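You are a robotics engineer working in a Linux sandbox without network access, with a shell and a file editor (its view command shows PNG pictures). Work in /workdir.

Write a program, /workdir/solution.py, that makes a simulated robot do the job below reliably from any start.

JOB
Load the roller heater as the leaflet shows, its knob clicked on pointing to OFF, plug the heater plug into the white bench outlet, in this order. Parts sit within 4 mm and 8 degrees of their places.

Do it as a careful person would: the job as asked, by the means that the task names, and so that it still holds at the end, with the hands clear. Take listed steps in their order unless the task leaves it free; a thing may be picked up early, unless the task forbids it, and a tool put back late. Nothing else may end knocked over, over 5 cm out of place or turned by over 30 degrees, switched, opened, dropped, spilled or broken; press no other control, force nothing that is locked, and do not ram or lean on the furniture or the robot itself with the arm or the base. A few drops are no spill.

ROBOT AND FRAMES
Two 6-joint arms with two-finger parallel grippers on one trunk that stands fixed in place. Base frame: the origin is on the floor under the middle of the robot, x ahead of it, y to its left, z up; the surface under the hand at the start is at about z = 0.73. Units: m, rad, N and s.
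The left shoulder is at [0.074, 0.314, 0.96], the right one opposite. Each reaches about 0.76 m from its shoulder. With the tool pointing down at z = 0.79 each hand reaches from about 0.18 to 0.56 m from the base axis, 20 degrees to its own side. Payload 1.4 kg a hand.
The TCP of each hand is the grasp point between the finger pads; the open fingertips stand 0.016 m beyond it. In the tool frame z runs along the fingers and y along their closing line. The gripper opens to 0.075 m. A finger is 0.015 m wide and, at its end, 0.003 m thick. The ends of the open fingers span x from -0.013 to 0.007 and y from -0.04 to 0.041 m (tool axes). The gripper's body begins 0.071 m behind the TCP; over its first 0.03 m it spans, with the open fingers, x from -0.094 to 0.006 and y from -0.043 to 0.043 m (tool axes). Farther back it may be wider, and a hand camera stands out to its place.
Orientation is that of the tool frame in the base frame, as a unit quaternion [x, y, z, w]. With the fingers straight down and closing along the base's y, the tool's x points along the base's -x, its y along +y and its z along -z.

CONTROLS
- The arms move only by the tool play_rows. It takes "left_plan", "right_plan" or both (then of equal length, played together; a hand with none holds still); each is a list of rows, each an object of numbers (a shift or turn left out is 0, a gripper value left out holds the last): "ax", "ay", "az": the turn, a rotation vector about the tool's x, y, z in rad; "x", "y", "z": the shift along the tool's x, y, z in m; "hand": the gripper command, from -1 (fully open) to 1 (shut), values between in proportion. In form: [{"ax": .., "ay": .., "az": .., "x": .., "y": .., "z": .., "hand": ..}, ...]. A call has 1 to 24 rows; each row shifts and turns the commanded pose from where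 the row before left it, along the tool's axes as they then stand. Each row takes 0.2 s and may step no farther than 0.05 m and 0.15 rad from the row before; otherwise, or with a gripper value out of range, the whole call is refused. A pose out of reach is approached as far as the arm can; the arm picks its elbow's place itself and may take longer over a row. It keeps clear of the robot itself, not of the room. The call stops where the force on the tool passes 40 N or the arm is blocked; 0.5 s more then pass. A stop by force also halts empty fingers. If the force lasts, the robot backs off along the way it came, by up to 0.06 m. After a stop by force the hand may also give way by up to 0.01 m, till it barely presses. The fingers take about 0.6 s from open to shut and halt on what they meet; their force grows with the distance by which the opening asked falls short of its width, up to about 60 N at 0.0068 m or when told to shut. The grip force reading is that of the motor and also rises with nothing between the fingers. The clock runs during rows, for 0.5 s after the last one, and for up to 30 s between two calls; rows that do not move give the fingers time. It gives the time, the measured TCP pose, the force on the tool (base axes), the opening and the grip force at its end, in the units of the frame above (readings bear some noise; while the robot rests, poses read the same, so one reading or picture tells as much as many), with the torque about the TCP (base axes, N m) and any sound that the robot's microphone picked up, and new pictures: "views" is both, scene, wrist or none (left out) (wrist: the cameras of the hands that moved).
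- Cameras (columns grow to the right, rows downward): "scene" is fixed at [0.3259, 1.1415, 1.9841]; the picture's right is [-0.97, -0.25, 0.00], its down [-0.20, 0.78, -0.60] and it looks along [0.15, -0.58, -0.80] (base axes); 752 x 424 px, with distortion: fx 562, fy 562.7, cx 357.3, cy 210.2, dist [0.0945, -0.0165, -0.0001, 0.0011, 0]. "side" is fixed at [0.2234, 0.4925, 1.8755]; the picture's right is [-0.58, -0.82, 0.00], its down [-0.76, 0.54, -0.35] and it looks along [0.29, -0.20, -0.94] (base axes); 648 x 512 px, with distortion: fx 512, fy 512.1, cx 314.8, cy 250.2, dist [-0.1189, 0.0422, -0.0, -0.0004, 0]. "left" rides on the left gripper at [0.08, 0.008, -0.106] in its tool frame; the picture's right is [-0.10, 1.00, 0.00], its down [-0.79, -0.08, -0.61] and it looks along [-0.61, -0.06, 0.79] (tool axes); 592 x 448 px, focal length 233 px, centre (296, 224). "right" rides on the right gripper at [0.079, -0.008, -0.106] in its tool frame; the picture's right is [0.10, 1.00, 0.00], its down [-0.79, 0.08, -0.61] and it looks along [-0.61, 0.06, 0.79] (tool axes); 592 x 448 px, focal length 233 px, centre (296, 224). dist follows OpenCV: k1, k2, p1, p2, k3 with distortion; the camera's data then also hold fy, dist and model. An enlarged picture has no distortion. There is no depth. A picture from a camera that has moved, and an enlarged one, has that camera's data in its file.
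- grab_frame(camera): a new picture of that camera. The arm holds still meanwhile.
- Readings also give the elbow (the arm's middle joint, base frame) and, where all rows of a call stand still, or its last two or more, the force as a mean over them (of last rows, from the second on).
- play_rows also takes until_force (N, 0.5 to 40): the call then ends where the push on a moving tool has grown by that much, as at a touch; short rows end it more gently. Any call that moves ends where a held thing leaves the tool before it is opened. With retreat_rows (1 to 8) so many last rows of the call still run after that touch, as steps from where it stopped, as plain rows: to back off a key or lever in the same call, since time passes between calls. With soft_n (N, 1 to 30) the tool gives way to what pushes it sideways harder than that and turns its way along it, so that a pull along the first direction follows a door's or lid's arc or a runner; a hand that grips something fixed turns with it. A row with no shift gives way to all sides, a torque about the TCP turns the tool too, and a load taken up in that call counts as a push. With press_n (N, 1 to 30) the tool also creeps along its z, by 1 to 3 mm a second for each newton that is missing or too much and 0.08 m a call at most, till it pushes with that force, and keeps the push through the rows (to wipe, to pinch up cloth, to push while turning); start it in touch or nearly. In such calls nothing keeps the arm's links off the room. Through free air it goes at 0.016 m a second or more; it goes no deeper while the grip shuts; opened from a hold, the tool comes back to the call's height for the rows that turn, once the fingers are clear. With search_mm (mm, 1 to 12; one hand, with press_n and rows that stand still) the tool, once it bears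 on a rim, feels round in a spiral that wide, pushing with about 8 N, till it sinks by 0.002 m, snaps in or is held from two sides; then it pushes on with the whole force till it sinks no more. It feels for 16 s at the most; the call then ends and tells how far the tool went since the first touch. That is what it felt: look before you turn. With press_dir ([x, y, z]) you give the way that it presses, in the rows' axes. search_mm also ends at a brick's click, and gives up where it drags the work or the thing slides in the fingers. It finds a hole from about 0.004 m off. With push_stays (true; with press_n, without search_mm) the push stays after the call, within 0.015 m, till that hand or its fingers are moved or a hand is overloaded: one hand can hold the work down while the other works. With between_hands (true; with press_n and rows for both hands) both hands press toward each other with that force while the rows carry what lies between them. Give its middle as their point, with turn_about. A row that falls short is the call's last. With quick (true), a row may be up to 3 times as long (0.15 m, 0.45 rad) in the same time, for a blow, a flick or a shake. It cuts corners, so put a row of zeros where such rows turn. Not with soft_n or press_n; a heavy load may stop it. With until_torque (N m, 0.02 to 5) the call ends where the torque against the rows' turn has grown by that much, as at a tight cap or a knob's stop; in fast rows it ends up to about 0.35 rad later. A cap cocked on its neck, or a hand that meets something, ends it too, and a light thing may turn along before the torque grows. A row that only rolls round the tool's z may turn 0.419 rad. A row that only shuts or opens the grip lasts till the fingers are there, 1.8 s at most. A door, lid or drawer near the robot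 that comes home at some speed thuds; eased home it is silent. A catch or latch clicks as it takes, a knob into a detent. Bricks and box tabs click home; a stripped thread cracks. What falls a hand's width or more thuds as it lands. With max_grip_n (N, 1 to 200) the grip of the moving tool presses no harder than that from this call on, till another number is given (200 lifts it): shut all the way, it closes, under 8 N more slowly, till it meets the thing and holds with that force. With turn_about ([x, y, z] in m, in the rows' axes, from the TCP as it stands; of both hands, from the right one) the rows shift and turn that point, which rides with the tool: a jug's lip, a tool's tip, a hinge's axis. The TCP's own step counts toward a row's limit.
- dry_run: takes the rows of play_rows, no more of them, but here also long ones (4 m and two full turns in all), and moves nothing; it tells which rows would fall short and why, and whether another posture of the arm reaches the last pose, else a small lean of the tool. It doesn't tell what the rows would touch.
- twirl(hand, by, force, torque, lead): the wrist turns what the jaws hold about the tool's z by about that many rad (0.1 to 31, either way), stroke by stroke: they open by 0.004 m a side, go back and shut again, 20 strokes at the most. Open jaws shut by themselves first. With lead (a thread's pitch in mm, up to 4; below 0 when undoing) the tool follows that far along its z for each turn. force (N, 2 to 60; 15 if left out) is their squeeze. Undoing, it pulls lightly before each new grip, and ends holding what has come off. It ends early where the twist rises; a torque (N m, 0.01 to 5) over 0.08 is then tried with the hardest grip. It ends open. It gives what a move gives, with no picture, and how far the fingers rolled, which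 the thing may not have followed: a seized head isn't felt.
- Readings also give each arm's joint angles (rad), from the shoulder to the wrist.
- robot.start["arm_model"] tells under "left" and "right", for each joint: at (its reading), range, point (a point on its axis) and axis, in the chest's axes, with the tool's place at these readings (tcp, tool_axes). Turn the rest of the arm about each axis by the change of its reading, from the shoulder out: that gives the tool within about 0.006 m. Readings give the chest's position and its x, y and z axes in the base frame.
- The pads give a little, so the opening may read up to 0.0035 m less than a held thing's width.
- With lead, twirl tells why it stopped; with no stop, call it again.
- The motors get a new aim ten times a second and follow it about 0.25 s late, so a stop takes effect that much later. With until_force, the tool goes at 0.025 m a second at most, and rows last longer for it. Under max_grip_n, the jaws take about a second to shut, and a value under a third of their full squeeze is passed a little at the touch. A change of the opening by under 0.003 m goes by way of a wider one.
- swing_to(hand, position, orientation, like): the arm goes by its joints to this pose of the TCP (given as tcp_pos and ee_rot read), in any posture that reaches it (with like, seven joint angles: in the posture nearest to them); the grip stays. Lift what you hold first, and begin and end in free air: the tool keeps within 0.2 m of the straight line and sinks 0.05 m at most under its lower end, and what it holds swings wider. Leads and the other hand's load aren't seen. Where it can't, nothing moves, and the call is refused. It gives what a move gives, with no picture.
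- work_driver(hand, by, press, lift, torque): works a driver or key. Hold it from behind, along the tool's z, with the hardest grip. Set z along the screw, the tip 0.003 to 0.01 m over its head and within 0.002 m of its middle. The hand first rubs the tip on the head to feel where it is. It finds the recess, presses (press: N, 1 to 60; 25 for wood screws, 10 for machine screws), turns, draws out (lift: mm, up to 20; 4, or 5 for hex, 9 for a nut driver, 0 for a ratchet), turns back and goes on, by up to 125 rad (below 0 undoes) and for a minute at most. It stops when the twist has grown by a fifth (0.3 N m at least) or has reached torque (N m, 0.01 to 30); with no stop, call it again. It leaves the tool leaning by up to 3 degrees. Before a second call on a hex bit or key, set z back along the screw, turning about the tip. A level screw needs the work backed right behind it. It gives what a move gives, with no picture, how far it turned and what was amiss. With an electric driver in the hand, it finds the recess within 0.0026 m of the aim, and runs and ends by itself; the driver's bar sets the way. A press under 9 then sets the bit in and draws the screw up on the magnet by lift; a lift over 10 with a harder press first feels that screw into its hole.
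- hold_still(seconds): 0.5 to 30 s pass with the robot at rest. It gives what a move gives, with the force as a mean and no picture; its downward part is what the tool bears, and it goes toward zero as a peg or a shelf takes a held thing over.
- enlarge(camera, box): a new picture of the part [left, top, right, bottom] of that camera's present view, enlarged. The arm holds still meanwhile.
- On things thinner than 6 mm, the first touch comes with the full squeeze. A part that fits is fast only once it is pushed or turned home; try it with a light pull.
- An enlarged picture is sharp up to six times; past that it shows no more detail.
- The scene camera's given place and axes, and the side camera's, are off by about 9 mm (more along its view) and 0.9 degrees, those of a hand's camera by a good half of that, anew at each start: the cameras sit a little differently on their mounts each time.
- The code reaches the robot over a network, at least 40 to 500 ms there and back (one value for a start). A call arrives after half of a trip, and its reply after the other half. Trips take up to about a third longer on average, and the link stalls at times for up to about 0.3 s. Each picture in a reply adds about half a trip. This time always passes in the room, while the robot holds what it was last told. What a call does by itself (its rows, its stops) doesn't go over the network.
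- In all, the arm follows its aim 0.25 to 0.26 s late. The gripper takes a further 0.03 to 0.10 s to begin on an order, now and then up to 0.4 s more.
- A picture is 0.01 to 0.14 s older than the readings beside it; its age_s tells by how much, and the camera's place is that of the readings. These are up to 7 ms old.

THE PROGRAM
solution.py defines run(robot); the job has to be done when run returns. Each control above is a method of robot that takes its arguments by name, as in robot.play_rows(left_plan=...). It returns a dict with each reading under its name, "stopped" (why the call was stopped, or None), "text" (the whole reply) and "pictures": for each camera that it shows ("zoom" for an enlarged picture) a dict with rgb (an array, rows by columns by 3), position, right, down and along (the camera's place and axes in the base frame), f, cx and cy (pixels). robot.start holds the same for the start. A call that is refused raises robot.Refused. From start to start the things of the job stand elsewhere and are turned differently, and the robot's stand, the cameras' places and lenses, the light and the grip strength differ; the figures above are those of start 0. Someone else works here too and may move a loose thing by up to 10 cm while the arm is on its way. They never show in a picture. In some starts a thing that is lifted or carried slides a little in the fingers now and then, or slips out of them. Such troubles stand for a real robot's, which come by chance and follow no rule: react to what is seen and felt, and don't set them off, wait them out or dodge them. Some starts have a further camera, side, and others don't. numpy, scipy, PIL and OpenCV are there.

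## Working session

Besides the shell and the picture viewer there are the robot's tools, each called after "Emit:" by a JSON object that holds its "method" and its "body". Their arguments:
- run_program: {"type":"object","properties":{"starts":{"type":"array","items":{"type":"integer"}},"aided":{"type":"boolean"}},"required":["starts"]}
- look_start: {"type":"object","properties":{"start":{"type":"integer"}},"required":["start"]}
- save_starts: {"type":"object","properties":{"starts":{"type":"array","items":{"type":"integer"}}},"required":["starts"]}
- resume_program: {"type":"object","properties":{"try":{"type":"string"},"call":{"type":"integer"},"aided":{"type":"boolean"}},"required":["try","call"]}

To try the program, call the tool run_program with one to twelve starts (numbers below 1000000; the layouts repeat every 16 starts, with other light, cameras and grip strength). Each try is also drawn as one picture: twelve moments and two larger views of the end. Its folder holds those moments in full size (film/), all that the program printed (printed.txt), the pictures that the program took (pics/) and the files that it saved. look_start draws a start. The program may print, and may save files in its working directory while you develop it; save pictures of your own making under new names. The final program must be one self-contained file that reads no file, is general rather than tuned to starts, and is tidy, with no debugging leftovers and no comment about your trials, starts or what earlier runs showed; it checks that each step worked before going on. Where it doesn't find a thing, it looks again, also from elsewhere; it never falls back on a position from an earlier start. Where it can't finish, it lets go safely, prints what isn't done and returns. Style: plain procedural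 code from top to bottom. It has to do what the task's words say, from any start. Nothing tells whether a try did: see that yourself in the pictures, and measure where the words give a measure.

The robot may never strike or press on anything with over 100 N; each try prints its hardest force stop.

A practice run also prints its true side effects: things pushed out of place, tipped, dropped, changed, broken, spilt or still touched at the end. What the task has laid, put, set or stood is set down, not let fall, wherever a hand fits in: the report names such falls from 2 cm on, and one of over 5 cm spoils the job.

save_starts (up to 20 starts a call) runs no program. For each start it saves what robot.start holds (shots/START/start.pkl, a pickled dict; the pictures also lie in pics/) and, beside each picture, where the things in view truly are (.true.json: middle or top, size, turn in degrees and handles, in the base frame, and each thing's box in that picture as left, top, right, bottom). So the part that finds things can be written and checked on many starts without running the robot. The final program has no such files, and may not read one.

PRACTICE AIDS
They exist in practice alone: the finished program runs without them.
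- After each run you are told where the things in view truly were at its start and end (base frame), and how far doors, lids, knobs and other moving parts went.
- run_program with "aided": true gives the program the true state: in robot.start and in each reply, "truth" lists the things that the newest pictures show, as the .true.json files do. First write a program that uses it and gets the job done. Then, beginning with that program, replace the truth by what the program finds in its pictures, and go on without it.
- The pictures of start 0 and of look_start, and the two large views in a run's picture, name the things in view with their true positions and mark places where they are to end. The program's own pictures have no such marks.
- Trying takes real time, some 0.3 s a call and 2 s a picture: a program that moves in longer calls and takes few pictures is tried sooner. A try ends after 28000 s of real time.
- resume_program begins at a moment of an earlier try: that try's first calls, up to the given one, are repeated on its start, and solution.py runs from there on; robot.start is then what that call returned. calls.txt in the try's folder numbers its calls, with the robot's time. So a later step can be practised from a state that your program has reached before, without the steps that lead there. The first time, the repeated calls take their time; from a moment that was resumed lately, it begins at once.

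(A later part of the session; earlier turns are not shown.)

```bash
cd /workdir; cat src/30_vision* src/35_move*
```

```text
# ---------------------------------------------------------------- pictures

def project(view, points):
    """Pixel positions of points; those behind the camera land far outside the picture."""
    local = (np.asarray(points) - view["pose"][:3, 3]) @ view["pose"][:3, :3]
    pixels = local[..., :2] / np.maximum(local[..., 2:], 1e-3) * view["f"] + view["centre"]
    return np.where(local[..., 2:] > 1e-3, np.clip(pixels, -5000, 5000), -5000)


def ray(view, pixel):
    return unit(view["pose"][:3, :3] @ np.r_[(np.asarray(pixel) - view["centre"]) / view["f"], 1])


def sample(image, pixels, outside=None):
    flat = np.asarray(pixels, np.float32).reshape(-1, 2)
    grid = np.concatenate([flat, np.zeros((-len(flat) % 1024, 2), np.float32)]).reshape(-1, 1024, 2)
    border = cv2.BORDER_REPLICATE if outside is None else cv2.BORDER_CONSTANT
    values = cv2.remap(image, grid, None, cv2.INTER_LINEAR, borderMode=border, borderValue=(outside or 0,) * 3)
    return values.reshape((-1,) + image.shape[2:])[:len(flat)].reshape(np.shape(pixels)[:-1] + image.shape[2:])


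def in_sight(view, points):
    """Which points lie in the picture and not behind the hand."""
    return sample(view["mask"], project(view, points), outside=255) == 0


def mask_off(view, points):
    """Mark the picture as hidden behind the convex body with these corners."""
    cv2.fillConvexPoly(view["mask"], cv2.convexHull(project(view, points).astype(np.int32)), 255)


def view_from(hand, picture, read, gap):
    """A hand camera's picture with the camera's true pose, and the hand masked off."""
    tool = true_pose(hand, read)
    view = {"hand": hand, "read": read, "tool": tool, "f": picture["f"],
            "centre": np.array([picture["cx"], picture["cy"]]) - 0.5,
            "pose": tool @ camera_mount(hand, ARMS[hand]["errors"]),
            "image": cv2.GaussianBlur(picture["rgb"].astype(np.float32), (0, 0), 0.7),
            "mask": np.pad(np.zeros(np.array(picture["rgb"].shape[:2]) - 6, np.uint8), 3, constant_values=255)}
    for sign in (-1, 1):
        for part in (FINGER[:2], FINGER[1:]):
            mask_off(view, carried(tool, [(x, sign * (gap / 2 + y), z + 0.0015) for z, back, thick in part
                                          for x in (back, 0.0075) for y in (-0.0015, thick + 0.0015)]))
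    wide = max(gap / 2 + 0.03, 0.048)
    mask_off(view, carried(tool, np.transpose(combinations((-0.094, 0.008), (-wide, wide), (-0.055, -0.1)))))
    return view


def camera_mount(hand, errors):
    return ARMS[hand]["mount"] @ pose_at(errors[12:15], errors[15:18])


def given_pose(picture):
    axes = Rotation.from_matrix(np.transpose([picture["right"], picture["down"], picture["along"]]))
    return pose_at(picture["position"], axes.as_rotvec())


def look(robot, hand, around=None, radius=0.06):
    """A new picture of the hand's camera with the arm at rest, enlarged on a place if one is given."""
    arm = ARMS[hand]
    take_readings(robot.hold_still(seconds=0.6))
    whole, box = np.array(arm["picture size"]), None
    if around is not None:
        local = carried(inverse(tool_of(hand) @ camera_mount(hand, arm["errors"])), around)
        depth = max(local[2], 0.03)
        zoom = min(whole[1] / (2 * arm["f"] * radius / depth), 6)
        size = np.round(whole / zoom)
        corner = np.round(np.clip(local[:2] / depth * arm["f"] + (whole - size) / 2, 0, whole - size))
        box = [int(v) for v in (*corner, *(corner + size))] if zoom > 1.15 else None
    for _ in range(3):
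        reply = robot.enlarge(camera=hand, box=box) if box else robot.grab_frame(camera=hand)
        picture = reply["pictures"]["zoom" if box else hand]
        crept = np.linalg.norm(picture["position"] - (arm["raw"] @ arm["mount"])[:3, 3])
        if crept < 0.002:
            break
        note("crept", crept)  #DBG
        take_readings(robot.hold_still(seconds=0.5))
    return view_from(hand, picture, arm["read"], arm["gap"])


def recalibrated(view):
    """An earlier picture with the camera's pose by the present calibration."""
    tool = true_pose(view["hand"], view["read"])
    return dict(view, tool=tool, pose=tool @ camera_mount(view["hand"], ARMS[view["hand"]]["errors"]))


def level_grid(low, high, z, cell):
    """Points of a level plane, in rows along x and columns along y."""
    xs, ys = np.arange(low[0], high[0], cell), np.arange(low[1], high[1], cell)
    return np.stack(np.broadcast_arrays(xs[:, None], ys[None, :], z), -1)


def laid_flat(view, grid):
    """The picture's colours at the points of a grid, and where the grid is in sight."""
    pixels = project(view, grid)
    return sample(view["image"], pixels), sample(view["mask"], pixels, outside=255) == 0


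def disc(radius, cell, hole=-1.0):
    """A filter that averages over a disc or a ring."""
    span = np.arange(-int(radius / cell) - 1, int(radius / cell) + 2) * cell
    distance = np.hypot(span[:, None], span[None, :])
    weights = np.clip((radius - distance) / cell + 0.5, 0, 1) * np.clip((distance - hole) / cell + 0.5, 0, 1)
    return (weights / weights.sum()).astype(np.float32)


def averaged(image, kernel):
    return cv2.filter2D(image.astype(np.float32), -1, kernel, borderType=cv2.BORDER_CONSTANT)


def peaks(score, least, apart):
    """Cells of the highest scores, at least so many cells apart, best first."""
    score = np.array(score, np.float32)
    found = []
    while score.max() > least and len(found) < 30:
        cell = np.unravel_index(score.argmax(), score.shape)
        found.append(cell)
        cv2.circle(score, (int(cell[1]), int(cell[0])), int(apart), -1e9, -1)
    return found


# ---------------------------------------------------------------- fitting a model's edges to pictures
# A model is a function of the eye's place that gives the edges seen from there, one row for each sample:
# point, direction along the edge, outward direction, and +1 if it is brighter outside, -1 if darker, else 0.

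def edges(points, along, outward, contrast=0):
    points = np.atleast_2d(points)
    return np.hstack([points, np.broadcast_to(along, points.shape), np.broadcast_to(outward, points.shape),
                      np.full((len(points), 1), contrast)])


def line(start, end, outward, count, contrast=0):
    start, end = np.array(start, float), np.array(end, float)
    points = start + (end - start) * ((np.arange(count) + 0.5) / count)[:, None]
    return edges(points, unit(end - start), np.array(outward, float), contrast)


def ring(centre, radius, count, contrast=0):
    angles = (np.arange(count) + 0.5) * 2 * np.pi / count
    outward = np.stack([np.cos(angles), np.sin(angles), 0 * angles], 1)
    return edges(centre + radius * outward, outward[:, [1, 0, 2]] * [-1, 1, 0], outward, contrast)


def rectangle(x0, x1, y0, y1, z, corner, counts, contrast=0):
    return np.vstack([line([x, y0 + corner, z], [x, y1 - corner, z], [sign, 0, 0], counts[0], contrast)
                      for x, sign in ((x0, -1), (x1, 1))] +
                     [line([x0 + corner, y, z], [x1 - corner, y, z], [0, sign, 0], counts[1], contrast)
                      for y, sign in ((y0, -1), (y1, 1))])


def flanks(x, y, radius, z0, z1, eye, count, contrast=0):
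    """The two outlines of an upright cylinder."""
    toward = np.arctan2(eye[1] - y, eye[0] - x)
    spread = np.arccos(min(radius / max(np.hypot(eye[0] - x, eye[1] - y), 1e-6), 1))
    sides = [np.array([np.cos(angle), np.sin(angle), 0]) for angle in (toward - spread, toward + spread)]
    return np.vstack([line(radius * side + [x, y, z0], radius * side + [x, y, z1], side, count, contrast)
                      for side in sides])


def box_outline(centre, half, rounding, eye, count, contrast=0):
    """The outline of a box with rounded edges."""
    inner, rows = np.array(half) - rounding, [np.zeros((0, 10))]
    for along, a, b in ((0, 1, 2), (1, 2, 0), (2, 0, 1)):
        for signs in ((-1, -1), (-1, 1), (1, -1), (1, 1)):
            middle = np.array(centre, float)
            middle[[a, b]] += inner[[a, b]] * signs
            sight = eye - middle
            spread = np.arccos(min(rounding / max(np.hypot(sight[a], sight[b]), 1e-6), 1))
            for angle in np.arctan2(sight[b], sight[a]) + np.array([-spread, spread]):
                if np.cos(angle) * signs[0] > 0 and np.sin(angle) * signs[1] > 0:
                    outward, end = np.cos(angle) * AXES[a] + np.sin(angle) * AXES[b], inner[along] * AXES[along]
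                    start = middle + rounding * outward
                    rows.append(line(start - end, start + end, outward, count[along], contrast))
    return np.vstack(rows)


def facing(rows, eye):
    return ((eye - rows[:, :3]) * rows[:, 6:9]).sum(1) > 0


def behind_posts(points, eye, posts):
    """Which points are hidden by upright cylinders (x, y, radius, foot, top) that they are no part of."""
    if len(posts) == 0:
        return np.zeros(len(points), bool)
    x, y, radius, foot, top = np.asarray(posts, float).T
    dx, dy, dz = (eye - points).T[:, :, None]
    px, py, pz = points[:, 0, None] - x, points[:, 1, None] - y, points[:, 2, None]
    a, b, squared = dx * dx + dy * dy + 1e-12, px * dx + py * dy, px * px + py * py
    root = np.sqrt(np.maximum(b * b - a * (squared - (radius + 0.0005) ** 2), 0))
    dz = np.where(np.abs(dz) < 1e-6, 1e-6, dz)
    at_foot, at_top = (foot - pz) / dz, (top + 0.0005 - pz) / dz
    enters = np.maximum(np.maximum((-b - root) / a, np.minimum(at_foot, at_top)), 0)
    leaves = np.minimum(np.minimum((-b + root) / a, np.maximum(at_foot, at_top)), 1)
    own = (squared < (radius + 0.0015) ** 2) & (pz > foot - 0.001) & (pz < top + 0.001)
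    own &= (squared > (radius - 0.0015) ** 2) | (pz > top - 0.001)
    return ((leaves > enters) & ~own).any(1)


def edges_in(view, model, pose, posts=()):
    """A model's visible edges: their rows, pixels and outward normals in the picture."""
    eye = view["pose"][:3, 3]
    rows = model(carried(inverse(pose), eye))
    points = carried(pose, rows[:, :3])
    seen = in_sight(view, points) & ~behind_posts(points, eye, posts)
    rows, points = rows[seen], points[seen]
    pixels = project(view, points)
    along, outward = (project(view, points + 1e-4 * rows[:, k:k + 3] @ pose[:3, :3].T) - pixels for k in (3, 6))
    normals = unit(along[:, ::-1] * [-1, 1])
    return rows, pixels, normals * np.where((outward * normals).sum(1) < 0, -1, 1)[:, None]


def nearest_edges(view, pixels, normals, contrast, reach):
    """Along each normal: how many pixels away the best edge within reach lies, and its strength."""
    steps = np.arange(-int(2 * reach) - 3, int(2 * reach) + 4) / 2
    across = pixels[:, None] + normals[:, None] * steps[None, :, None]
    along = normals[:, None, ::-1] * [-1, 1]
    colours = sum(sample(view["image"], across + k * along) for k in (-1.2, 0, 1.2)) / 3
    slope, steps = (colours[:, 3:] - colours[:, :-3]) / 1.5, (steps[3:] + steps[:-3]) / 2
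    strength = np.where(contrast[:, None] * slope.sum(2) < 0, 0, np.linalg.norm(slope, axis=2) / 3 ** 0.5)
    peak = (strength[:, 1:-1] >= strength[:, 2:]) & (strength[:, 1:-1] > strength[:, :-2])
    nearness = np.exp(-0.5 * (steps[1:-1] / (0.7 * reach)) ** 2)
    best = (np.sqrt(np.minimum(strength[:, 1:-1], 40)) * peak * nearness).argmax(1) + 1
    row = np.arange(len(pixels))
    before, top, after = (strength[row, best + k] for k in (-1, 0, 1))
    fraction = np.clip(0.5 * (before - after) / np.minimum(before - 2 * top + after, -1e-6), -1, 1)
    return steps[best] + fraction / 2, top * peak[row, best - 1]


def fit_edges(views, model, pose, spread, reaches=(8, 5, 3, 2, 1.5), posts=(), axes=AXES, faint=2.0):
    """Move a model, by about spread at most along and about the axes, till its edges lie on those in the pictures.

    Gives the pose, the share of the visible edges that were met, and the information matrix of the pose.
    """
    weight = np.kron(np.eye(2), axes) / np.asarray(spread, float)
    start, prior = pose, weight @ weight.T
    for reach in reaches:
        matches = []
        for view in views:
            rows, pixels, normals = edges_in(view, model, pose, posts)
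            if len(rows) >= 6:
                away, strength = nearest_edges(view, pixels, normals, rows[:, 9], reach)
                matches.append((view, rows[:, :3], pixels + normals * away[:, None], normals,
                                np.clip((strength - faint) / (3 * faint), 0, 1)))
        if not matches:
            return start, 0.0, prior
        trust = np.concatenate([match[4] for match in matches])
        for sharpness in (2.5, 3.0, 3.5, 4.0):
            slopes, misses = [], []
            for view, local, targets, normals, _ in matches:
                points = carried(pose, local)
                pixels = project(view, points)
                camera = view["pose"][:3, :3]
                depth = (points - view["pose"][:3, 3]) @ camera[:, 2]
                slope = np.c_[normals * view["f"], -((pixels - view["centre"]) * normals).sum(1)] @ camera.T
                slope /= depth[:, None]
                slopes.append(np.hstack([slope, np.cross(points - pose[:3, 3], slope)]))
                misses.append(((targets - pixels) * normals).sum(1))
            slopes, misses = np.vstack(slopes), np.concatenate(misses)
            scale = max(0.5, reach / sharpness)
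            weights = trust / (1 + (misses / scale) ** 2) ** 2 / (2 * scale) ** 2
            information = slopes.T @ (slopes * weights[:, None]) + prior
            pose = nudged(pose, np.linalg.solve(information,
                                                slopes.T @ (weights * misses) - prior @ change_to(pose, start)))
    return pose, float(((np.abs(misses) < 0.8) & (trust > 0)).mean()), information


def fit_or_seek(view, model, pose, spread, search, posts, axes=AXES, enough=0.75):
    """Fit a model that should be off by search at most; if that goes badly, seek it three times as far off."""
    widest = max(search * view["f"] / np.linalg.norm(pose[:3, 3] - view["pose"][:3, 3]), 3)
    reaches = np.geomspace(widest, 1.5, 2 + int(np.log(widest / 1.5) / 0.45))
    fitted, share, _ = fit_edges([view], model, pose, spread, reaches, posts, axes)
    if share < enough:
        shift = (swung_onto_edges(view, model, pose, 2 * int(1.5 * widest), posts=posts) - pose)[:3, 3]
        second, second_share, _ = fit_edges([view], model, shifted(pose, shift), spread, reaches, posts, axes)
        if second_share > share:
            return second, second_share
    return fitted, share


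def swung_onto_edges(view, model, pose, span, rolls=(0.0,), posts=()):
    """Coarse search: swing the model about the camera, by up to span pixels, onto the picture's edges."""
    soft = cv2.GaussianBlur(view["image"], (0, 0), 1.4)
    gradient = np.dstack([cv2.Sobel(soft, cv2.CV_32F, 1, 0), cv2.Sobel(soft, cv2.CV_32F, 0, 1)]) / 24
    gradient = np.pad(gradient, ((span, span), (span, span), (0, 0)))
    steps = np.arange(0, 2 * span + 1, 2)
    eye = pose_at(view["pose"][:3, 3])
    best, best_score = pose, -1
    for roll in rolls:
        rolled = eye @ pose_at(turn=roll * unit(pose[:3, 3] - eye[:3, 3])) @ inverse(eye) @ pose
        rows, pixels, normals = edges_in(view, model, rolled, posts)
        if len(rows) < 6:
            continue
        score = np.zeros((len(steps), len(steps)))
        for (column, row), (nx, ny), contrast in zip(np.round(pixels).astype(int), normals, rows[:, 9]):
            patch = gradient[row:row + 2 * span + 1:2, column:column + 2 * span + 1:2]
            across, along = patch[..., :3] * nx + patch[..., 3:] * ny, patch[..., 3:] * nx - patch[..., :3] * ny
            strength = np.maximum((np.abs(across) - np.abs(along)).sum(2), 0)
            score += strength / (strength + 6) * (contrast * across.sum(2) >= 0) / len(rows)
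        if score.max() > best_score:
            row, column = np.unravel_index(score.argmax(), score.shape)
            middle = pixels.mean(0)
            swing = np.cross(ray(view, middle), ray(view, middle + steps[[column, row]] - span))
            best, best_score = eye @ pose_at(turn=swing) @ inverse(eye) @ rolled, score.max()
    return best


# ---------------------------------------------------------------- moving

OPEN_GAP = 0.075
SWING_PLAY = 0.0018    # backlash of the first joint, which no weight takes up
UNEXPLORED = [(0.6, 0.3, 0, 0.5, 0.9, 0, BENCH_Z + 0.105)]    # an obstacle as high as anything on the bench


def take_readings(reply):
    for hand, arm in ARMS.items():
        arm["raw"] = pose_at(reply[hand + "_tcp_pos"], Rotation.from_quat(reply[hand + "_ee_rot"]).as_rotvec())
        joints = joints_for(hand, arm["raw"])
        arm["swing"] = np.clip(arm.get("swing", joints[0]), joints[0] - SWING_PLAY, joints[0] + SWING_PLAY)
        arm["read"] = chain(hand, np.r_[arm["swing"], joints[1:]])[0]
        arm["joints"] = reply[hand + "_joint angles"]
        arm["gap"] = reply[hand + "_finger_gap"]
        arm["force"] = np.array(reply[hand + "_wrist_force"])


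def begin(start):
    WORLD.clear()
    WORLD.update(heater=pose_at((1, 0, BENCH_Z)), things=[], unexplored=UNEXPLORED)
    for hand in SHOULDER:
        ARMS[hand] = {"errors": USUAL_ERRORS, "fingertips": [], "sightings": [], "lag": np.zeros(6), "load": None,
                      "unsure": False,
                      "bench colour": np.array([90.0, 130.0, 120.0])}
    take_readings(start)
    for hand, arm in ARMS.items():
        picture = start["pictures"][hand]
        arm["mount"] = inverse(arm["raw"]) @ given_pose(picture)
        arm["picture size"], arm["f"] = picture["rgb"].shape[1::-1], picture["f"]
        arm["command"] = arm["read"]


def play(robot, hand, commands, gap=None, **options):
    """Take the commanded pose through these poses, one a row. Gives the last reply."""
    arm = ARMS[hand]
    rows = []
    for command in commands:
        step = inverse(arm["command"]) @ command
        values = np.r_[step[:3, 3], Rotation.from_matrix(step[:3, :3]).as_rotvec()]
        rows.append(dict(zip(("x", "y", "z", "ax", "ay", "az"), values.tolist())))
        arm["command"] = command
    if gap is not None:
        rows[0]["hand"] = float(np.clip(1 - 2 * gap / OPEN_GAP, -1, 1))
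    for first in range(0, len(rows), 24):
        reply = robot.play_rows(**{hand + "_plan": rows[first:first + 24]}, **options)
        take_readings(reply)
        astray = np.linalg.norm(arm["read"][:3, 3] - commands[min(first + 24, len(rows)) - 1][:3, 3]) > 0.025
        if reply["stopped"] or astray or "out of reach" in reply["text"] or {"press_n", "soft_n"} & set(options):
            arm.update(command=arm["read"], lag=np.zeros(6), unsure=True)
            note("resync", hand, reply["stopped"], astray, arm["force"])  #DBG
            break
    return reply


def follow(robot, hand, stretches, speed=0.2, gap=None, **options):
    """Follow stretches of true tool poses, easing into and out of each. Gives the last reply."""
    arm = ARMS[hand]
    commands = [arm["command"]]
    for stretch in stretches:
        aims = [nudged(pose, arm["lag"]) for pose in chain(hand, read_joints(hand, stretch))[0]]
        poses = np.array([commands[-1]] + aims)
        changes = change_to(poses[1:], poses[:-1])
        lengths = np.max([np.linalg.norm(changes[:, :3], axis=1), np.linalg.norm(changes[:, 3:], axis=1) / 3.2,
                          np.abs(np.diff(joints_for(hand, poses), axis=0)).max(1) / 5], 0)
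        marks = np.r_[0, np.cumsum(lengths + 1e-9)]
        count = int(np.ceil(1.45 * marks[-1] / (0.2 * speed)))
        time = np.arange(1, count + 1) / count
        for mark in marks[-1] * (0.25 * time + 0.75 * np.sin(time * np.pi / 2) ** 2) * (1 - 1e-9):
            k = min(np.searchsorted(marks, mark), len(changes)) - 1
            commands.append(nudged(poses[k], changes[k] * (mark - marks[k]) / (marks[k + 1] - marks[k])))
    return play(robot, hand, commands[1:] + commands[-1:], gap, **options)


def move(robot, hand, goal, speed=0.12, gap=None, **options):
    """Go straight to a true pose. Tells whether nothing stopped the move."""
    return not follow(robot, hand, [goal[None]], speed, gap, **options)["stopped"]


def settle(robot, hand, goal, tolerance=0.0008, tries=3):
    """Come down to rest at a pose in spite of the joints' friction, by coming in anew with a corrected aim."""
    if not move(robot, hand, goal, 0.08):
        return False
    for attempt in range(tries + 1):
        miss = change_to(goal, tool_of(hand))
        note("settle", hand, attempt, miss * 1e3)  #DBG
        if attempt == tries or (np.linalg.norm(miss[:2]) < tolerance and abs(miss[2]) < max(tolerance, 0.003)):
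            break
        ARMS[hand]["lag"] = ARMS[hand]["lag"] + miss * [0.9, 0.9, 0.7, 0.7, 0.7, 0.7]
        if follow(robot, hand, [shifted(goal, 0.011 * UP)[None], goal[None]], 0.06)["stopped"]:
            return False
    return np.linalg.norm(miss[:3]) < 0.006


def set_gap(robot, hand, gap):
    play(robot, hand, [ARMS[hand]["command"]], gap)


def grip(robot, hand, force):
    """Shut the fingers and give the width that they hold."""
    play(robot, hand, [ARMS[hand]["command"]] * 2, 0.0, max_grip_n=force)
    return ARMS[hand]["gap"]


# ---------------------------------------------------------------- keeping clear of things
# An obstacle is an upright block with round corners: x, y, yaw, half length, half width, corner radius, top.

def hand_points(hand, gap):
    """Points on the surface of the hand and its camera, in the tool's frame."""
    heights, backs, thicknesses = np.array(FINGER[::-1]).T
    points = []
    for z in (0.016, 0.009, 0.001, -0.009, -0.02, -0.032, -0.045, -0.058):
        back, thick = np.interp(z, heights, backs), np.interp(z, heights, thicknesses)
        points += [(x, sign * (gap / 2 + y), z) for x in np.linspace(back, 0.006, 2 + int((0.006 - back) / 0.014))
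                   for y in (0, thick) for sign in (-1, 1)]
    for z, wide in ((-0.068, max(gap / 2 + 0.028, 0.044)), (-0.09, 0.044)):
        points += [(x, y, z) for x in (-0.094, 0.007) for y in np.linspace(-wide, wide, 9)]
        points += [(x, y, z) for x in np.linspace(-0.08, -0.008, 5) for y in (-wide, wide)]
    points += [(0.03 * np.cos(a) - TOOL_SIDE, 0.03 * np.sin(a), z) for a in np.arange(8) * np.pi / 4
               for z in (-0.12, -0.16, -0.2)]
    mount = ARMS[hand]["mount"]
    camera = carried(mount, np.transpose(combinations((-0.011, 0, 0.011), (-0.011, 0.011), (-0.022, 0))))
    rod = np.linspace((-0.01, 0, -0.125), camera.mean(0), 9)
    return np.vstack([points, camera, rod + (0, 0, 0.005)])


def distances(points, obstacles):
    """For each point, how far it is from the nearest obstacle or the bench; below zero inside one."""
    points = np.asarray(points, np.float32)
    result = points[..., 2] - BENCH_Z
    low, high = points.reshape(-1, 3).min(0), points.reshape(-1, 3).max(0)
    for x, y, yaw, length, width, radius, top in np.asarray(obstacles).tolist():
        size = length + width + radius + 0.03
        if top < low[2] - 0.03 or not (low[0] - size < x < high[0] + size and low[1] - size < y < high[1] + size):
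            continue
        near = points[..., 2] < top + 0.03
        dx, dy, dz = (points[near] - np.float32([x, y, top])).T
        a = np.abs(dx * np.cos(yaw) + dy * np.sin(yaw)) - length
        b = np.abs(dy * np.cos(yaw) - dx * np.sin(yaw)) - width
        side = np.hypot(np.maximum(a, 0), np.maximum(b, 0)) + np.minimum(np.maximum(a, b), 0) - radius
        away = np.hypot(np.maximum(side, 0), np.maximum(dz, 0)) + np.minimum(np.maximum(side, dz), 0)
        result[near] = np.minimum(result[near], away)
    return np.minimum(result, 0.03)


def clearance(poses, points, obstacles):
    return distances(carried(poses, points), obstacles).min(-1)


def block(pose, length, width, radius, top, centre=(0, 0)):
    return (*carried(pose, (*centre, 0))[:2], yaw_of(pose), length, width, radius, top)


def heater_blocks():
    heater = WORLD["heater"]
    body = block(heater, BODY_X - 0.015, (BODY_Y[1] - BODY_Y[0]) / 2 - 0.015, 0.015, heater[2, 3] + BODY_Z,
                 (0, sum(BODY_Y) / 2))
    return [body, block(heater, PLATE_X, PLATE_Y, 0, heater[2, 3] + PLATE_Z)] + [
        block(heater, 0, 0, ROWS[kind]["peg"], heater[2, 3] + PEG_TOP, (x, y)) for kind, x, y in PEGS]


def obstacles(but=None):
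    """The heater, the leaflet behind it and all things that are not in a hand, but this one."""
    found = heater_blocks() + [block(WORLD["heater"], *LEAFLET)] + WORLD["unexplored"]
    for thing in WORLD["things"]:
        if thing is not but and thing["state"] != "held":
            found += blocks_of(thing)
    return found


def raised(hand, pose, level):
    """The pose lifted to a level, and drawn in toward the shoulder as far as that takes."""
    inward = unit((SHOULDER[hand] - pose[:3, 3]) * [1, 1, 0])
    if level <= pose[2, 3]:
        return pose
    trials = np.array([shifted(pose, (level - pose[2, 3]) * UP + draw * inward) for draw in np.arange(0, 0.1, 0.004)])
    return trials[(joint_room(hand, trials) > min(joint_room(hand, pose), 0) - 1e-6).argmax()]


def way_between(hand, start, goal, gap, margin=0.02):
    """Stretches up, over and down that keep the hand and its load clear of everything, or None."""
    load = ARMS[hand]["load"]
    points = np.vstack([hand_points(hand, gap)] + ([] if load is None else [carried(load["offset"], points_of(load["kind"]))]))
    blocks = obstacles()
    for needed in (margin, margin / 2):
        for level in np.arange(min(start[2, 3], goal[2, 3]), max(start[2, 3], goal[2, 3]) + 0.2, 0.015):
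            top, over = raised(hand, start, level), raised(hand, goal, level)
            ends = joints_for(hand, np.array([top, over]))
            count = 3 + int(np.abs(ends[1] - ends[0]).max() / 0.04)
            arc = chain(hand, np.linspace(*ends, count))[0]
            if joint_room(hand, arc).min() > -0.06 and clearance(arc, points, blocks).min() >= needed:
                return [top[None]] * (top is not start) + [arc[1:]] + [goal[None]] * (over is not goal)
    return None


def travel(robot, hand, goal, gap=None, speed=0.2):
    """Go to a true pose by a clear way. Tells whether the tool got there."""
    arm = ARMS[hand]
    way = way_between(hand, tool_of(hand), goal, max(arm["gap"], gap or 0))
    if way is None:
        note("no way", hand, goal[:3, 3])  #DBG
        return False
    arm["lag"] = np.zeros(6)
    if follow(robot, hand, way, speed, gap)["stopped"]:
        return False
    if arm["unsure"]:
        renew_command(robot, hand, chain(hand, read_joints(hand, goal))[0])
    return np.linalg.norm((tool_of(hand) - goal)[:3, 3]) < 0.015


def renew_command(robot, hand, command):
    """In free air, set the commanded pose outright, since stops and pressing have moved it by an unknown bit."""
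    arm = ARMS[hand]
    note("renew", change_to(arm["read"], command) * 1e3)  #DBG
    try:
        take_readings(robot.swing_to(hand=hand, position=command[:3, 3].tolist(), like=list(arm["joints"]),
                                     orientation=Rotation.from_matrix(command[:3, :3]).as_quat().tolist()))
    except robot.Refused:
        note("refused")  #DBG
        return
    note("renewed", change_to(arm["read"], command) * 1e3)  #DBG
    arm.update(command=command, unsure=False)


def press_down(robot, hand, force, rows=8, **options):
    """Press straight down with a force, without moving otherwise."""
    return play(robot, hand, [ARMS[hand]["command"]] * rows, press_n=force,
                press_dir=(-tool_of(hand)[2, :3]).tolist(), **options)


def park(robot, hand):
    side = 1 if hand == "left" else -1
    goal = tool_pose((0.25, 0.52 * side, 0.98), 0.5 * side, 0.0)
    return np.linalg.norm((goal - tool_of(hand))[:3, 3]) < 0.03 or travel(robot, hand, goal)


def other(hand):
    return "right" if hand == "left" else "left"
```

```bash
cd /workdir; cat src/40_calib* src/42_find* src/44_things* src/45_survey*
```

```text
# ---------------------------------------------------------------- calibration
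# An arm's errors: six joint offsets, six joint compliances, the shift and turn of its camera on the mount,
# and the height and the two tilts of the trunk, which both arms share.

USUAL_ERRORS = np.array([0, 3, 8, 12, 0, 8] + [0, 1, 1.55, 7.5, 12.5, 0] + [0] * 6 + [-3.5, 0, -16]) / 1000
ERROR_SPREAD = np.array([28, 14, 16, 45, 32, 40] + [0.1, 0.5, 0.7, 2, 2.5, 1] + [4, 4, 7.5] + [7] * 3 + [2, 5, 5]) / 1000
HEATER_SPREAD = np.array([0.05, 0.05, 0.001, 1e-5, 1e-5, 0.1])
SIGHTING_NOISE = np.diag([0.0004] * 3 + [0.001] * 3) ** 2


def fingertips_in(view, gap):
    """Pixels of the two fingertips, seen against a bright background, or None."""
    grey = view["image"].mean(2)
    tips = carried(view["tool"], [(FINGERTIP[0], sign * (gap / 2 + FINGERTIP[1]), FINGERTIP[2]) for sign in (-1, 1)])
    span = int(0.13 * view["f"])
    found = []
    for column, row in project(view, tips).astype(int):
        patch = grey[max(row - span, 0):row + span, max(column - span, 0):column + span]
        dark, bright = np.percentile(patch, (5, 60))
        _, labels, stats, _ = cv2.connectedComponentsWithStats((patch < (dark + bright) / 2).astype(np.uint8))
        if bright < dark + 25 or not labels[-1].any():
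            return None
        finger = np.bincount(labels[-1][labels[-1] > 0]).argmax()
        top = stats[finger, cv2.CC_STAT_TOP]
        if top < 3 or (labels[top:top + 4] == finger).sum() > 0.16 * view["f"]:
            return None
        middle = np.nonzero(labels[top:top + 4] == finger)[1].mean()
        above, below = patch[top - 1:top + 1, int(round(middle))]
        fraction = np.clip((above - (dark + bright) / 2) / max(above - below, 1), 0, 1)
        found.append((middle + max(column - span, 0), top - 1 + fraction + max(row - span, 0)))
    return carried(inverse(view["tool"]), tips), (np.array(found) - view["centre"]) / view["f"]


def calibration_misses(hand, errors, heater):
    """Weighted differences between what the hand's camera has seen and what these errors would show it."""
    arm = ARMS[hand]
    mount = camera_mount(hand, errors)
    misses = [(errors - USUAL_ERRORS) / ERROR_SPREAD]
    for tips, directions in arm["fingertips"]:
        local = carried(inverse(mount), tips)
        misses.append((local[:, :2] / local[:, 2:] - directions).ravel() / 0.001)
    if arm["sightings"]:
        reads, cameras, seen, weights = (np.array(part) for part in zip(*arm["sightings"]))
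        expected = cameras @ inverse(true_pose(hand, reads, errors) @ mount) @ heater
        misses.append((weights @ change_to(expected, seen)[:, :, None]).ravel())
    return np.concatenate(misses)


def adjust_calibration(rounds=3):
    """Least squares for both arms' errors and the heater's pose, over all that has been seen so far."""
    step = 1e-4
    columns = {"left": np.r_[6:24, 42:45], "right": np.r_[24:45]}
    for done in range(rounds):
        heater = WORLD["heater"]
        normal, pull = np.diag(np.arange(45) < 6).astype(float), np.zeros(45)
        pull[2] = (BENCH_Z - heater[2, 3]) / HEATER_SPREAD[2]
        for hand, arm in ARMS.items():
            errors, sighted = arm["errors"], 6 * len(arm["sightings"])
            misses = calibration_misses(hand, errors, heater)
            slopes = np.zeros((len(misses), 45))
            for k, change in enumerate(np.diag(HEATER_SPREAD) * step):
                slopes[:, k] = (calibration_misses(hand, errors, nudged(heater, change)) - misses) / step
            for k, change in zip(columns[hand], np.diag(ERROR_SPREAD) * step):
                slopes[:, k] = (calibration_misses(hand, errors + change, heater) - misses) / step
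            trust = np.ones(len(misses))
            if sighted and done:
                trust[-sighted:] = np.repeat(1 / (1 + (misses[-sighted:].reshape(-1, 6) ** 2).mean(1) / 4), 6)
            normal += slopes.T @ (slopes * trust[:, None])
            pull -= slopes.T @ (misses * trust)
        change = np.linalg.solve(normal, pull)
        WORLD["heater"] = nudged(heater, change[:6] * HEATER_SPREAD)
        for hand, arm in ARMS.items():
            arm["errors"] = arm["errors"] + change[columns[hand]] * ERROR_SPREAD


def heater_roughly(view):
    """The heater's pose by its dark plate in a white surround, or None."""
    cell = 0.004
    grid = level_grid((0.25, -0.3), (0.95, 0.9), BENCH_Z + PLATE_Z, cell)
    colours, seen = laid_flat(view, grid)
    tint = np.log(colours + 2) - np.log(bench_colour(view) + 2)
    not_bench = tint[..., 0] - tint[..., 1] > 0.15
    white, dark = seen & not_bench & (tint[..., 1] > 0.15), seen & not_bench & (tint[..., 1] < -0.1)
    a, b = np.meshgrid(*[np.arange(-55, 56) * cell] * 2, indexing="ij")
    best, best_score = None, 0.8
    for yaw in np.arange(-45, 46, 3) * DEGREE:
        x, y = a * np.cos(yaw) + b * np.sin(yaw), b * np.cos(yaw) - a * np.sin(yaw)
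        plate = (np.abs(x) < PLATE_X) & (np.abs(y) < PLATE_Y)
        rim = (np.abs(x) < BODY_X) & (y > BODY_Y[0]) & (y < BODY_Y[1]) & ~plate
        score = averaged(dark - 0.5 * white, plate / plate.sum()) + averaged(white - 1.0 * dark, rim / rim.sum())
        if score.max() > best_score:
            place = grid[np.unravel_index(score.argmax(), score.shape)]
            best, best_score = pose_at(place - PLATE_Z * UP, yaw * UP), score.max()
    return best


def sight_heater(view, coarse=False, posts=()):
    """Fit the heater in a picture and keep the result for the calibration. Gives its pose as seen, or None."""
    pose = WORLD["heater"]
    if coarse:
        pose = swung_onto_edges(view, heater_edges, pose, 2 * int(0.07 * view["f"]), np.arange(-8, 9, 4) * DEGREE)
    spread = [0.02] * 3 + [0.06] * 3 if coarse else [0.004] * 3 + [0.015] * 3
    reaches = (10, 8, 5, 3, 2, 1.5) if coarse else (5, 3, 2, 1.5)
    pose, share, information = fit_edges([view], heater_edges, pose, spread, reaches, posts)
    note("sight", view["hand"], coarse, share, change_to(pose, WORLD["heater"]) * 1e3)  #DBG
    if share < 0.6:
        return None
    weight = np.linalg.cholesky(inverse(inverse(information) + SIGHTING_NOISE)).T
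    ARMS[view["hand"]]["sightings"].append((view["read"], view["pose"], pose, weight))
    return pose


def bench_colour(view):
    """The colour of the green bench in this camera, kept from the last picture that showed enough of it."""
    colours, seen = laid_flat(view, level_grid((0.3, -0.3), (0.8, 0.8), BENCH_Z, 0.008))
    green = colours[seen & (colours[..., 1] > 1.12 * colours[..., 0]) & (colours[..., 1] > 0.8 * colours[..., 2])]
    if len(green) > 150:
        ARMS[view["hand"]]["bench colour"] = np.median(green, 0)
    return ARMS[view["hand"]]["bench colour"]


# ---------------------------------------------------------------- finding the loose things

def colours_of(view):
    """Masks of the colours in a picture, judged against the bench's, and its brightness."""
    if "colours" not in view:
        logs = np.log(view["image"] + 2) - np.log(bench_colour(view) + 2).astype(np.float32)
        red, blue, light = logs[..., 0] - logs[..., 1], logs[..., 2] - logs[..., 1], logs[..., 1]
        grey = (red > 0.13) & (red < 0.6) & (blue > -0.2) & (blue < 0.28)
        masks = {"large": (red > 0.38) & (blue > 0.28) & (blue > 0.58 * red),
                 "medium": (red > 0.55) & (blue > 0.1) & (blue < 0.58 * red),
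                 "small": (red < 0.2) & (blue > 0.18), "bench": (np.abs(red) < 0.13) & (np.abs(blue) < 0.1),
                 "white": grey & (light > 0.1), "black": grey & (light < -0.25) | (light < -0.9) & (blue < 0.3),
                 "light": light, "seen": view["mask"] == 0}
        view["colours"] = {name: mask.astype(np.float32) for name, mask in masks.items()}
    return view["colours"]


def flat_colours(view, grid, *names):
    pixels = project(view, grid).astype(np.float32)
    return [sample(colours_of(view)[name], pixels, outside=0) for name in names]


def bench_grid(view, height, cell, reach=0.42):
    """A level grid over the part of the bench that is near the camera."""
    eye = view["pose"][:2, 3]
    return level_grid(np.maximum(eye - reach, (0.18, -0.45)), np.minimum(eye + reach, (0.92, 0.92)),
                      BENCH_Z + height, cell)


def well_seen(view, points, fineness=1.7):
    """Which points the camera sees from near enough and steeply enough to tell what stands there."""
    sight = points - view["pose"][:3, 3]
    distance = np.linalg.norm(sight, axis=-1)
    return (distance < 0.45) & (-sight[..., 2] > fineness * distance ** 2) & (-sight[..., 2] > 0.2 * distance)


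def standing_rollers(view):
    """Kinds and rough poses of rollers, by the white dot in a coloured top."""
    cell = 0.002
    grid = bench_grid(view, ROUND["large"][1], cell)
    light, seen, *masks = flat_colours(view, grid, "light", "seen", *ROWS)
    dot = averaged(light, disc(0.003, cell)) - averaged(light, disc(0.01, cell, 0.006))
    dot = np.clip(dot / 0.3, 0, 1) + 0.1 * dot
    dot *= (averaged(seen, disc(0.01, cell)) > 0.9) & well_seen(view, grid)
    scores = np.array([dot * averaged(mask, disc(ROUND[kind][0] - 0.002, cell, 0.0065))
                       for kind, mask in zip(ROWS, masks)])
    return [(list(ROWS)[scores[:, i, j].argmax()], pose_at((*grid[i, j, :2], BENCH_Z)))
            for i, j in peaks(scores.max(0), 0.4, 0.02 / cell)]


def standing_pots(view):
    """Rough poses of the pot, by its round white label."""
    cell = 0.002
    grid = bench_grid(view, ROUND["pot"][1], cell)
    white, seen = flat_colours(view, grid, "white", "seen")
    score = averaged(white, disc(0.016, cell)) - 1.5 * averaged(white, disc(0.024, cell, 0.018))
    score *= (averaged(seen, disc(0.022, cell)) > 0.95) & well_seen(view, grid)
    return [("pot", pose_at((*grid[cell][:2], BENCH_Z))) for cell in peaks(score, 0.45, 0.03 / cell)]


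def pointer_yaw(view, pose):
    """Where the white line on the top of a knob points, and how much brighter than the rest of it it is."""
    angles, radii = np.meshgrid(np.arange(0, 360, 3) * DEGREE, np.linspace(0.005, 0.0115, 5), indexing="ij")
    points = np.stack([radii * np.cos(angles), radii * np.sin(angles), 0 * radii + ROUND["knob"][1]], -1)
    light = flat_colours(view, carried(pose, points.reshape(-1, 3)), "light")[0].reshape(radii.shape).mean(1)
    light = sum(np.roll(light, k) for k in range(-2, 3)) / 5
    return angles[light.argmax(), 0], light.max() - np.median(light)


def dark_lumps(view, height, radius):
    """Places on the bench where something black of this size stands."""
    cell = 0.002
    grid = bench_grid(view, height, cell)
    top, seen = flat_colours(view, grid, "black", "seen")
    lump = np.minimum(top, flat_colours(view, grid - (height - 0.002) * UP, "black")[0])
    score = averaged(top + lump, disc(radius, cell)) / 2 - 1.5 * averaged(lump, disc(radius + 0.014, cell, radius + 0.006))
    score *= (averaged(seen, disc(radius + 0.008, cell)) > 0.95) & well_seen(view, grid)
    return [pose_at((*grid[cell][:2], BENCH_Z)) for cell in peaks(score, 0.45, 0.03 / cell)]


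def standing_knobs(view):
    found = []
    for pose in dark_lumps(view, ROUND["knob"][1], 0.014):
        yaw, contrast = pointer_yaw(view, pose)
        if contrast > 0.4:
            found.append(("knob", pose @ pose_at(turn=yaw * UP)))
    return found


def lying_plugs(view):
    """Rough poses of the plug, round pin up, by its black body between the cord and the bright pins."""
    found = []
    for lump in dark_lumps(view, 2 * PLUG[0], 0.012):
        trials = np.array([lump @ pose_at((0, 0, PLUG[0]), yaw * UP) @ pose_at(turn=(0, -np.pi / 2, 0)) @
                           pose_at((0, 0, -PLUG[2])) for yaw in np.arange(0, 360, 5) * DEGREE])
        cord = [(0, 0, 2 * PLUG[2] + z) for z in np.linspace(0.004, 0.02, 5)]
        pins = [(*pin, -z) for pin in [ROUND_PIN] + BLADES for z in np.linspace(0.003, 0.015, 4)]
        black = flat_colours(view, carried(trials, cord), "black")[0].mean(1)
        metal = 1 - sum(flat_colours(view, carried(trials, pins), "black", "bench")).mean(1)
        found.append(("plug", trials[(black + 2 * metal).argmax()]))
    return found


def covers(view):
    """Rough poses of the cover, by its pink handle."""
    cell = 0.002
    grid = bench_grid(view, HANDLE_Z, cell, 0.5)
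    pink = (flat_colours(view, grid, "medium")[0] > 0.5) & well_seen(view, grid, 1.0)
    found = []
    for outline in cv2.findContours(pink.astype(np.uint8), cv2.RETR_EXTERNAL, cv2.CHAIN_APPROX_NONE)[0]:
        corners = cv2.boxPoints(cv2.minAreaRect(outline))[:, ::-1] * cell + grid[0, 0, :2]
        short, long = sorted(np.diff(corners[:3], axis=0), key=np.linalg.norm)
        if 0.06 < np.linalg.norm(long) < 0.125 and 0.01 < np.linalg.norm(short) < 0.07:
            found.append(("cover", pose_at((*corners.mean(0), BENCH_Z), np.arctan2(-long[0], long[1]) * UP)))
    return found


def outlets(view):
    """Rough poses of the outlet, by three dark holes in a white plate."""
    cell = 0.001
    rough = bench_grid(view, OUTLET_Z, 0.004)
    white = averaged(flat_colours(view, rough, "white")[0], disc(0.036, 0.004)) * well_seen(view, rough)
    found = []
    for middle in [rough[place] for place in peaks(white, 0.8, 15)[:6]]:
        grid = level_grid(middle - 0.04, middle + 0.04, middle[2], cell)
        light = flat_colours(view, grid, "light")[0]
        dark = np.clip(averaged(light, disc(0.005, cell, 0.0035)) - averaged(light, disc(0.0015, cell)), -1, 0.5)
        trials = [pose_at(turn=yaw * UP) for yaw in np.arange(0, 360, 6) * DEGREE]
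        scores = np.array([np.min([np.roll(dark, -np.round(carried(trial, (*hole, 0))[:2] / cell).astype(int), (0, 1))
                                   for hole in [ROUND_PIN] + BLADES], 0)[15:-15, 15:-15] for trial in trials])
        for k in np.argsort(-scores.max((1, 2)))[:1]:
            if scores[k].max() > 0.05:
                place = grid[15:, 15:][np.unravel_index(scores[k].argmax(), scores[k].shape)]
                found += [("outlet", shifted(trials[(k + third * 20) % 60], place)) for third in range(3)]
    return found


def posts(but=None):
    """The upright round things, as far as they hide others."""
    return [(*thing["pose"][:2, 3], ROUND[thing["kind"]][0], thing["pose"][2, 3],
             thing["pose"][2, 3] + ROUND[thing["kind"]][1])
            for thing in WORLD["things"] if thing is not but and thing["kind"] in ROUND and thing["pose"][2, 2] > 0.9]


def fit_thing(view, kind, pose, spread, search=0.004, but=None, axes=AXES, enough=0.75):
    """Fit a thing's edges from a pose that is off by about search. Gives the pose and the share of edges met."""
    return fit_or_seek(view, model_of(kind), pose, spread, search, posts(but), axes, enough)


# ---------------------------------------------------------------- the list of things
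# A thing has a kind, a pose, a state ("loose", "held" or "placed") and the quality of its last sighting.

def blocks_of(thing):
    kind, pose = thing["kind"], thing["pose"]
    if kind == "cover":
        return [block(pose, COVER[0], COVER[1], 0, pose[2, 3] + 2 * COVER[2]),
                block(pose, HANDLE[0], HANDLE[1], 0, pose[2, 3] + HANDLE_Z + HANDLE[2])]
    if kind == "outlet":
        return [block(pose, 0, 0, OUTLET_BASE, pose[2, 3] - 0.008), block(pose, OUTLET_PLATE, OUTLET_PLATE, 0, pose[2, 3])]
    radius, (low, high) = girth_of(kind), carried(pose, [(0, 0, z) for z in span_of(kind)])
    axis = pose_at((low + high) / 2, np.arctan2(*(high - low)[1::-1]) * UP)
    top = max(low[2], high[2]) + radius * np.hypot(*pose[:2, 2])
    return [block(axis, np.hypot(*(high - low)[:2]) / 2, 0, radius, top)]


def girth_of(kind):
    return ROUND[kind][0] if kind in ROUND else {"plug": PLUG[0] + 0.002, "cover": COVER[0], "outlet": OUTLET_BASE}[kind]


def span_of(kind):
    return (0, ROUND[kind][1]) if kind in ROUND else {"plug": (-PIN_LENGTH, 2 * PLUG[2]), "cover": (0, 2 * HANDLE_Z),
                                                     "outlet": (0, 0)}[kind]


def points_of(kind):
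    """Points on the outside of a thing, in its frame."""
    if kind == "cover":
        x, y, z = combinations(np.linspace(-1, 1, 11), np.linspace(-1, 1, 15), (0, 2))
        return (np.c_[x, y, z] * COVER)[np.maximum(np.abs(x), np.abs(y)) > 0.99]
    return np.vstack([ring([0, 0, z], girth_of(kind), 10)[:, :3] for z in np.linspace(*span_of(kind), 3)])


def middle_of(thing):
    return carried(thing["pose"], (0, 0, sum(span_of(thing["kind"])) / 2))


def things_of(kind, *states):
    return [thing for thing in WORLD["things"] if thing["kind"] == kind and (not states or thing["state"] in states)]


def forget(thing):
    WORLD["things"] = [kept for kept in WORLD["things"] if kept is not thing]


def fit_on_bench(view, kind, pose, search=0.004, but=None):
    """Fit a thing that rests on the bench as it does in this pose."""
    turn = 1e-4 if kind in ROWS or kind == "pot" else 0.2
    return fit_thing(view, kind, pose, [search, search, 0.002, 0.005, 0.005, turn], search, but, enough=0)


def notice(view):
    """Bring the list of things up to date by a picture."""
    sightings = []
    for detect in (standing_rollers, standing_pots, standing_knobs, lying_plugs, covers, outlets):
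        for kind, pose in detect(view):
            if distances(pose[None, :3, 3] * [1, 1, 0] + (BENCH_Z + 0.03) * UP, heater_blocks())[0] < 0:
                continue
            thing = {"kind": kind, "pose": pose, "state": "loose"}
            known = next((old for old in WORLD["things"] if overlap(old, thing)), None)
            thing["pose"], share = fit_on_bench(view, kind, pose, 0.012 if kind == "cover" else 0.004, known)
            thing["quality"] = share / np.linalg.norm(middle_of(thing) - view["pose"][:3, 3]) ** 0.5
            if share > 0.55:
                sightings.append(thing)
    for old in WORLD["things"]:
        old["missed"] = old.get("missed", 0) + bool(well_seen(view, middle_of(old)) & in_sight(view, middle_of(old)))
    for new in sorted(sightings, key=lambda thing: thing["quality"]):
        rivals = [old for old in WORLD["things"] if overlap(old, new)]
        same = [old for old in rivals if old["kind"] == new["kind"]]
        if any(old["state"] != "loose" for old in rivals):
            continue
        if same:
            moved = np.linalg.norm(middle_of(new) - middle_of(same[0])) > 0.01
            same[0].update(new if moved or new["quality"] > same[0]["quality"] else {}, missed=0)
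        elif all(new["quality"] > old["quality"] or old["missed"] > 1 for old in rivals):
            WORLD["things"] = [old for old in WORLD["things"] if not overlap(old, new)] + [dict(new, missed=0)]
    for kind, count in COUNTS.items():
        while len(things_of(kind)) > count:
            forget(max(things_of(kind, "loose"), key=lambda thing: (thing["missed"], -thing["quality"])))


def overlap(one, two):
    apart = np.linalg.norm((middle_of(one) - middle_of(two))[:2])
    return "held" not in (one["state"], two["state"]) and apart < 0.8 * (girth_of(one["kind"]) + girth_of(two["kind"]))


def missing():
    return [kind for kind, count in COUNTS.items() if len(things_of(kind)) < count]


def viewpoint(hand, target, swing, slant, distance, roll=0.0):
    """A tool pose in reach whose camera sees the target above the fingers, by slant off straight down.

    Swing turns the line of sight away from the one that leads out from the shoulder.
    """
    heading = azimuth(hand, target) + swing
    for more in np.arange(0, 50, 4) * DEGREE:
        sight = tool_pose((0, 0, 0), heading, slant + max(more - 12 * DEGREE, 0))[:3, 2]
        pose = tool_pose((0, 0, 0), heading, slant + more - 18 * DEGREE, roll)
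        for extra in (0, 0.03, 0.06):
            trial = shifted(pose, target - (distance + extra) * sight - carried(pose, ARMS[hand]["mount"][:3, 3]))
            if joint_room(hand, trial) > 0.04 and clearance(trial, hand_points(hand, OPEN_GAP), obstacles()) > 0.022:
                return trial
    return None


def look_from(robot, hand, target, swing, slant, distance, roll=0.0, radius=None):
    """Take the hand to a viewpoint and give its picture, or None."""
    pose = viewpoint(hand, np.asarray(target, float), swing * DEGREE, slant * DEGREE, distance, roll * DEGREE)
    if pose is None or not park(robot, other(hand)) or not travel(robot, hand, pose):
        return None
    return look(robot, hand, target if radius else None, radius)


def calibrate_fingers(robot, hand):
    """Find the fingertips against the wall, which tells how the camera sits on its mount."""
    side = 1 if hand == "left" else -1
    for heading, pitch in ((-15, 70), (0, 62), (-35, 75), (25, 66), (0, 85)):
        goal = tool_pose((0.48, 0.2 * side, 1.05), heading * side * DEGREE, pitch * DEGREE)
        if travel(robot, hand, goal, OPEN_GAP):
            tips = fingertips_in(look(robot, hand, tool_of(hand)[:3, 3], 0.06), ARMS[hand]["gap"])
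            if tips is not None:
                ARMS[hand]["fingertips"].append(tips)
                adjust_calibration(2)
                return True
    return False


def find_heater(robot):
    """Look over the bench with the left hand till the heater is found."""
    for x, y, slant in ((0.55, 0.3, 30), (0.55, 0.1, 35), (0.55, 0.5, 35), (0.65, 0.3, 45), (0.4, 0.3, 20)):
        view = look_from(robot, "left", (x, y, BENCH_Z), 0, slant, 0.38)
        rough = None if view is None else heater_roughly(view)
        if rough is not None:
            WORLD["heater"] = rough
            if sight_heater(view, coarse=True) is not None:
                adjust_calibration()
                return True
    return False


def calibrate_arm(robot, hand, looks, needed):
    """Look at the heater from several sides and solve for the arm's errors. Gives the pictures."""
    views, unused = [], []
    sightings = ARMS[hand]["sightings"]
    for swing, slant, distance, roll in looks:
        if len(sightings) >= needed:
            break
        middle = carried(WORLD["heater"], (0, -0.03, PLATE_Z))
        view = look_from(robot, hand, middle, swing, slant, distance, roll, 0.14 if hand == "right" else None)
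        if view is None:
            continue
        views.append(view)
        if (len(sightings) < 3 or sight_heater(view) is None) and sight_heater(view, coarse=True) is None:
            unused.append(view)
            continue
        adjust_calibration(2)
        unused = [old for old in unused if sight_heater(recalibrated(old), coarse=True) is None]
    adjust_calibration(2)
    return views


HEATER_LOOKS = {"left": [(25, 30, 0.3, 0), (50, 35, 0.26, -10), (20, 55, 0.24, 25), (0, 25, 0.22, 0),
                         (-20, 55, 0.24, -25), (-50, 35, 0.26, 10), (-20, 35, 0.42, -20), (0, 65, 0.3, 0),
                         (30, 45, 0.34, 15), (-30, 45, 0.3, 0), (0, 40, 0.28, 20)],
                "right": [(0, 45, 0.42, 0), (25, 50, 0.36, 10), (0, 62, 0.32, 30), (-25, 55, 0.36, -15),
                          (10, 70, 0.42, 0), (-12, 48, 0.38, 15), (15, 58, 0.34, -20), (0, 52, 0.3, 0)]}
BENCH_LOOKS = {"left": [(0.64, 0.68, 40), (0.44, 0.62, 15), (0.38, 0.33, 8), (0.72, 0.3, 40), (0.7, 0.1, 45),
                        (0.38, 0.08, 10)],
               "right": [(0.33, 0.02, 10), (0.55, 0.0, 30), (0.62, -0.17, 30), (0.4, -0.18, 8)]}


def survey(robot):
    """Calibrate both arms and find everything on the bench. Tells whether that worked."""
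    if not (park(robot, "left") and calibrate_fingers(robot, "right") and park(robot, "right")
            and calibrate_fingers(robot, "left") and find_heater(robot)):
        return False
    views = []
    for hand in ARMS:
        views += calibrate_arm(robot, hand, HEATER_LOOKS[hand], 9 if hand == "left" else 5)
        views += [look_from(robot, hand, (x, y, BENCH_Z + 0.03), 0, slant, 0.33) for x, y, slant in BENCH_LOOKS[hand]]
    for view in filter(None, views):
        notice(recalibrated(view))
    dump("survey", views=views)  #DBG
    return min(len(arm["sightings"]) for arm in ARMS.values()) >= 3 and search(robot)


def search(robot, near=None):
    """Look for what is missing: first near a place, if one is given, then all over the bench from several sides."""
    looks = [(hand, (x, y), swing, slant + more) for swing, more in ((25, 5), (-25, 5), (0, -8))
             for hand in ARMS for x, y, slant in BENCH_LOOKS[hand][::-1]]
    if near is not None:
        looks = [("left" if near[1] > -0.05 else "right", near[:2], swing, 20) for swing in (0, 35, -35)] + looks
    for hand, place, swing, slant in looks:
        if not missing():
            break
        note("search", missing(), hand, place, swing)  #DBG
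        WORLD["unexplored"] = UNEXPLORED
        view = look_from(robot, hand, (*place, BENCH_Z + 0.03), swing, slant, 0.3)
        if view is not None:
            notice(view)
    WORLD["unexplored"] = []
    return not missing()
```

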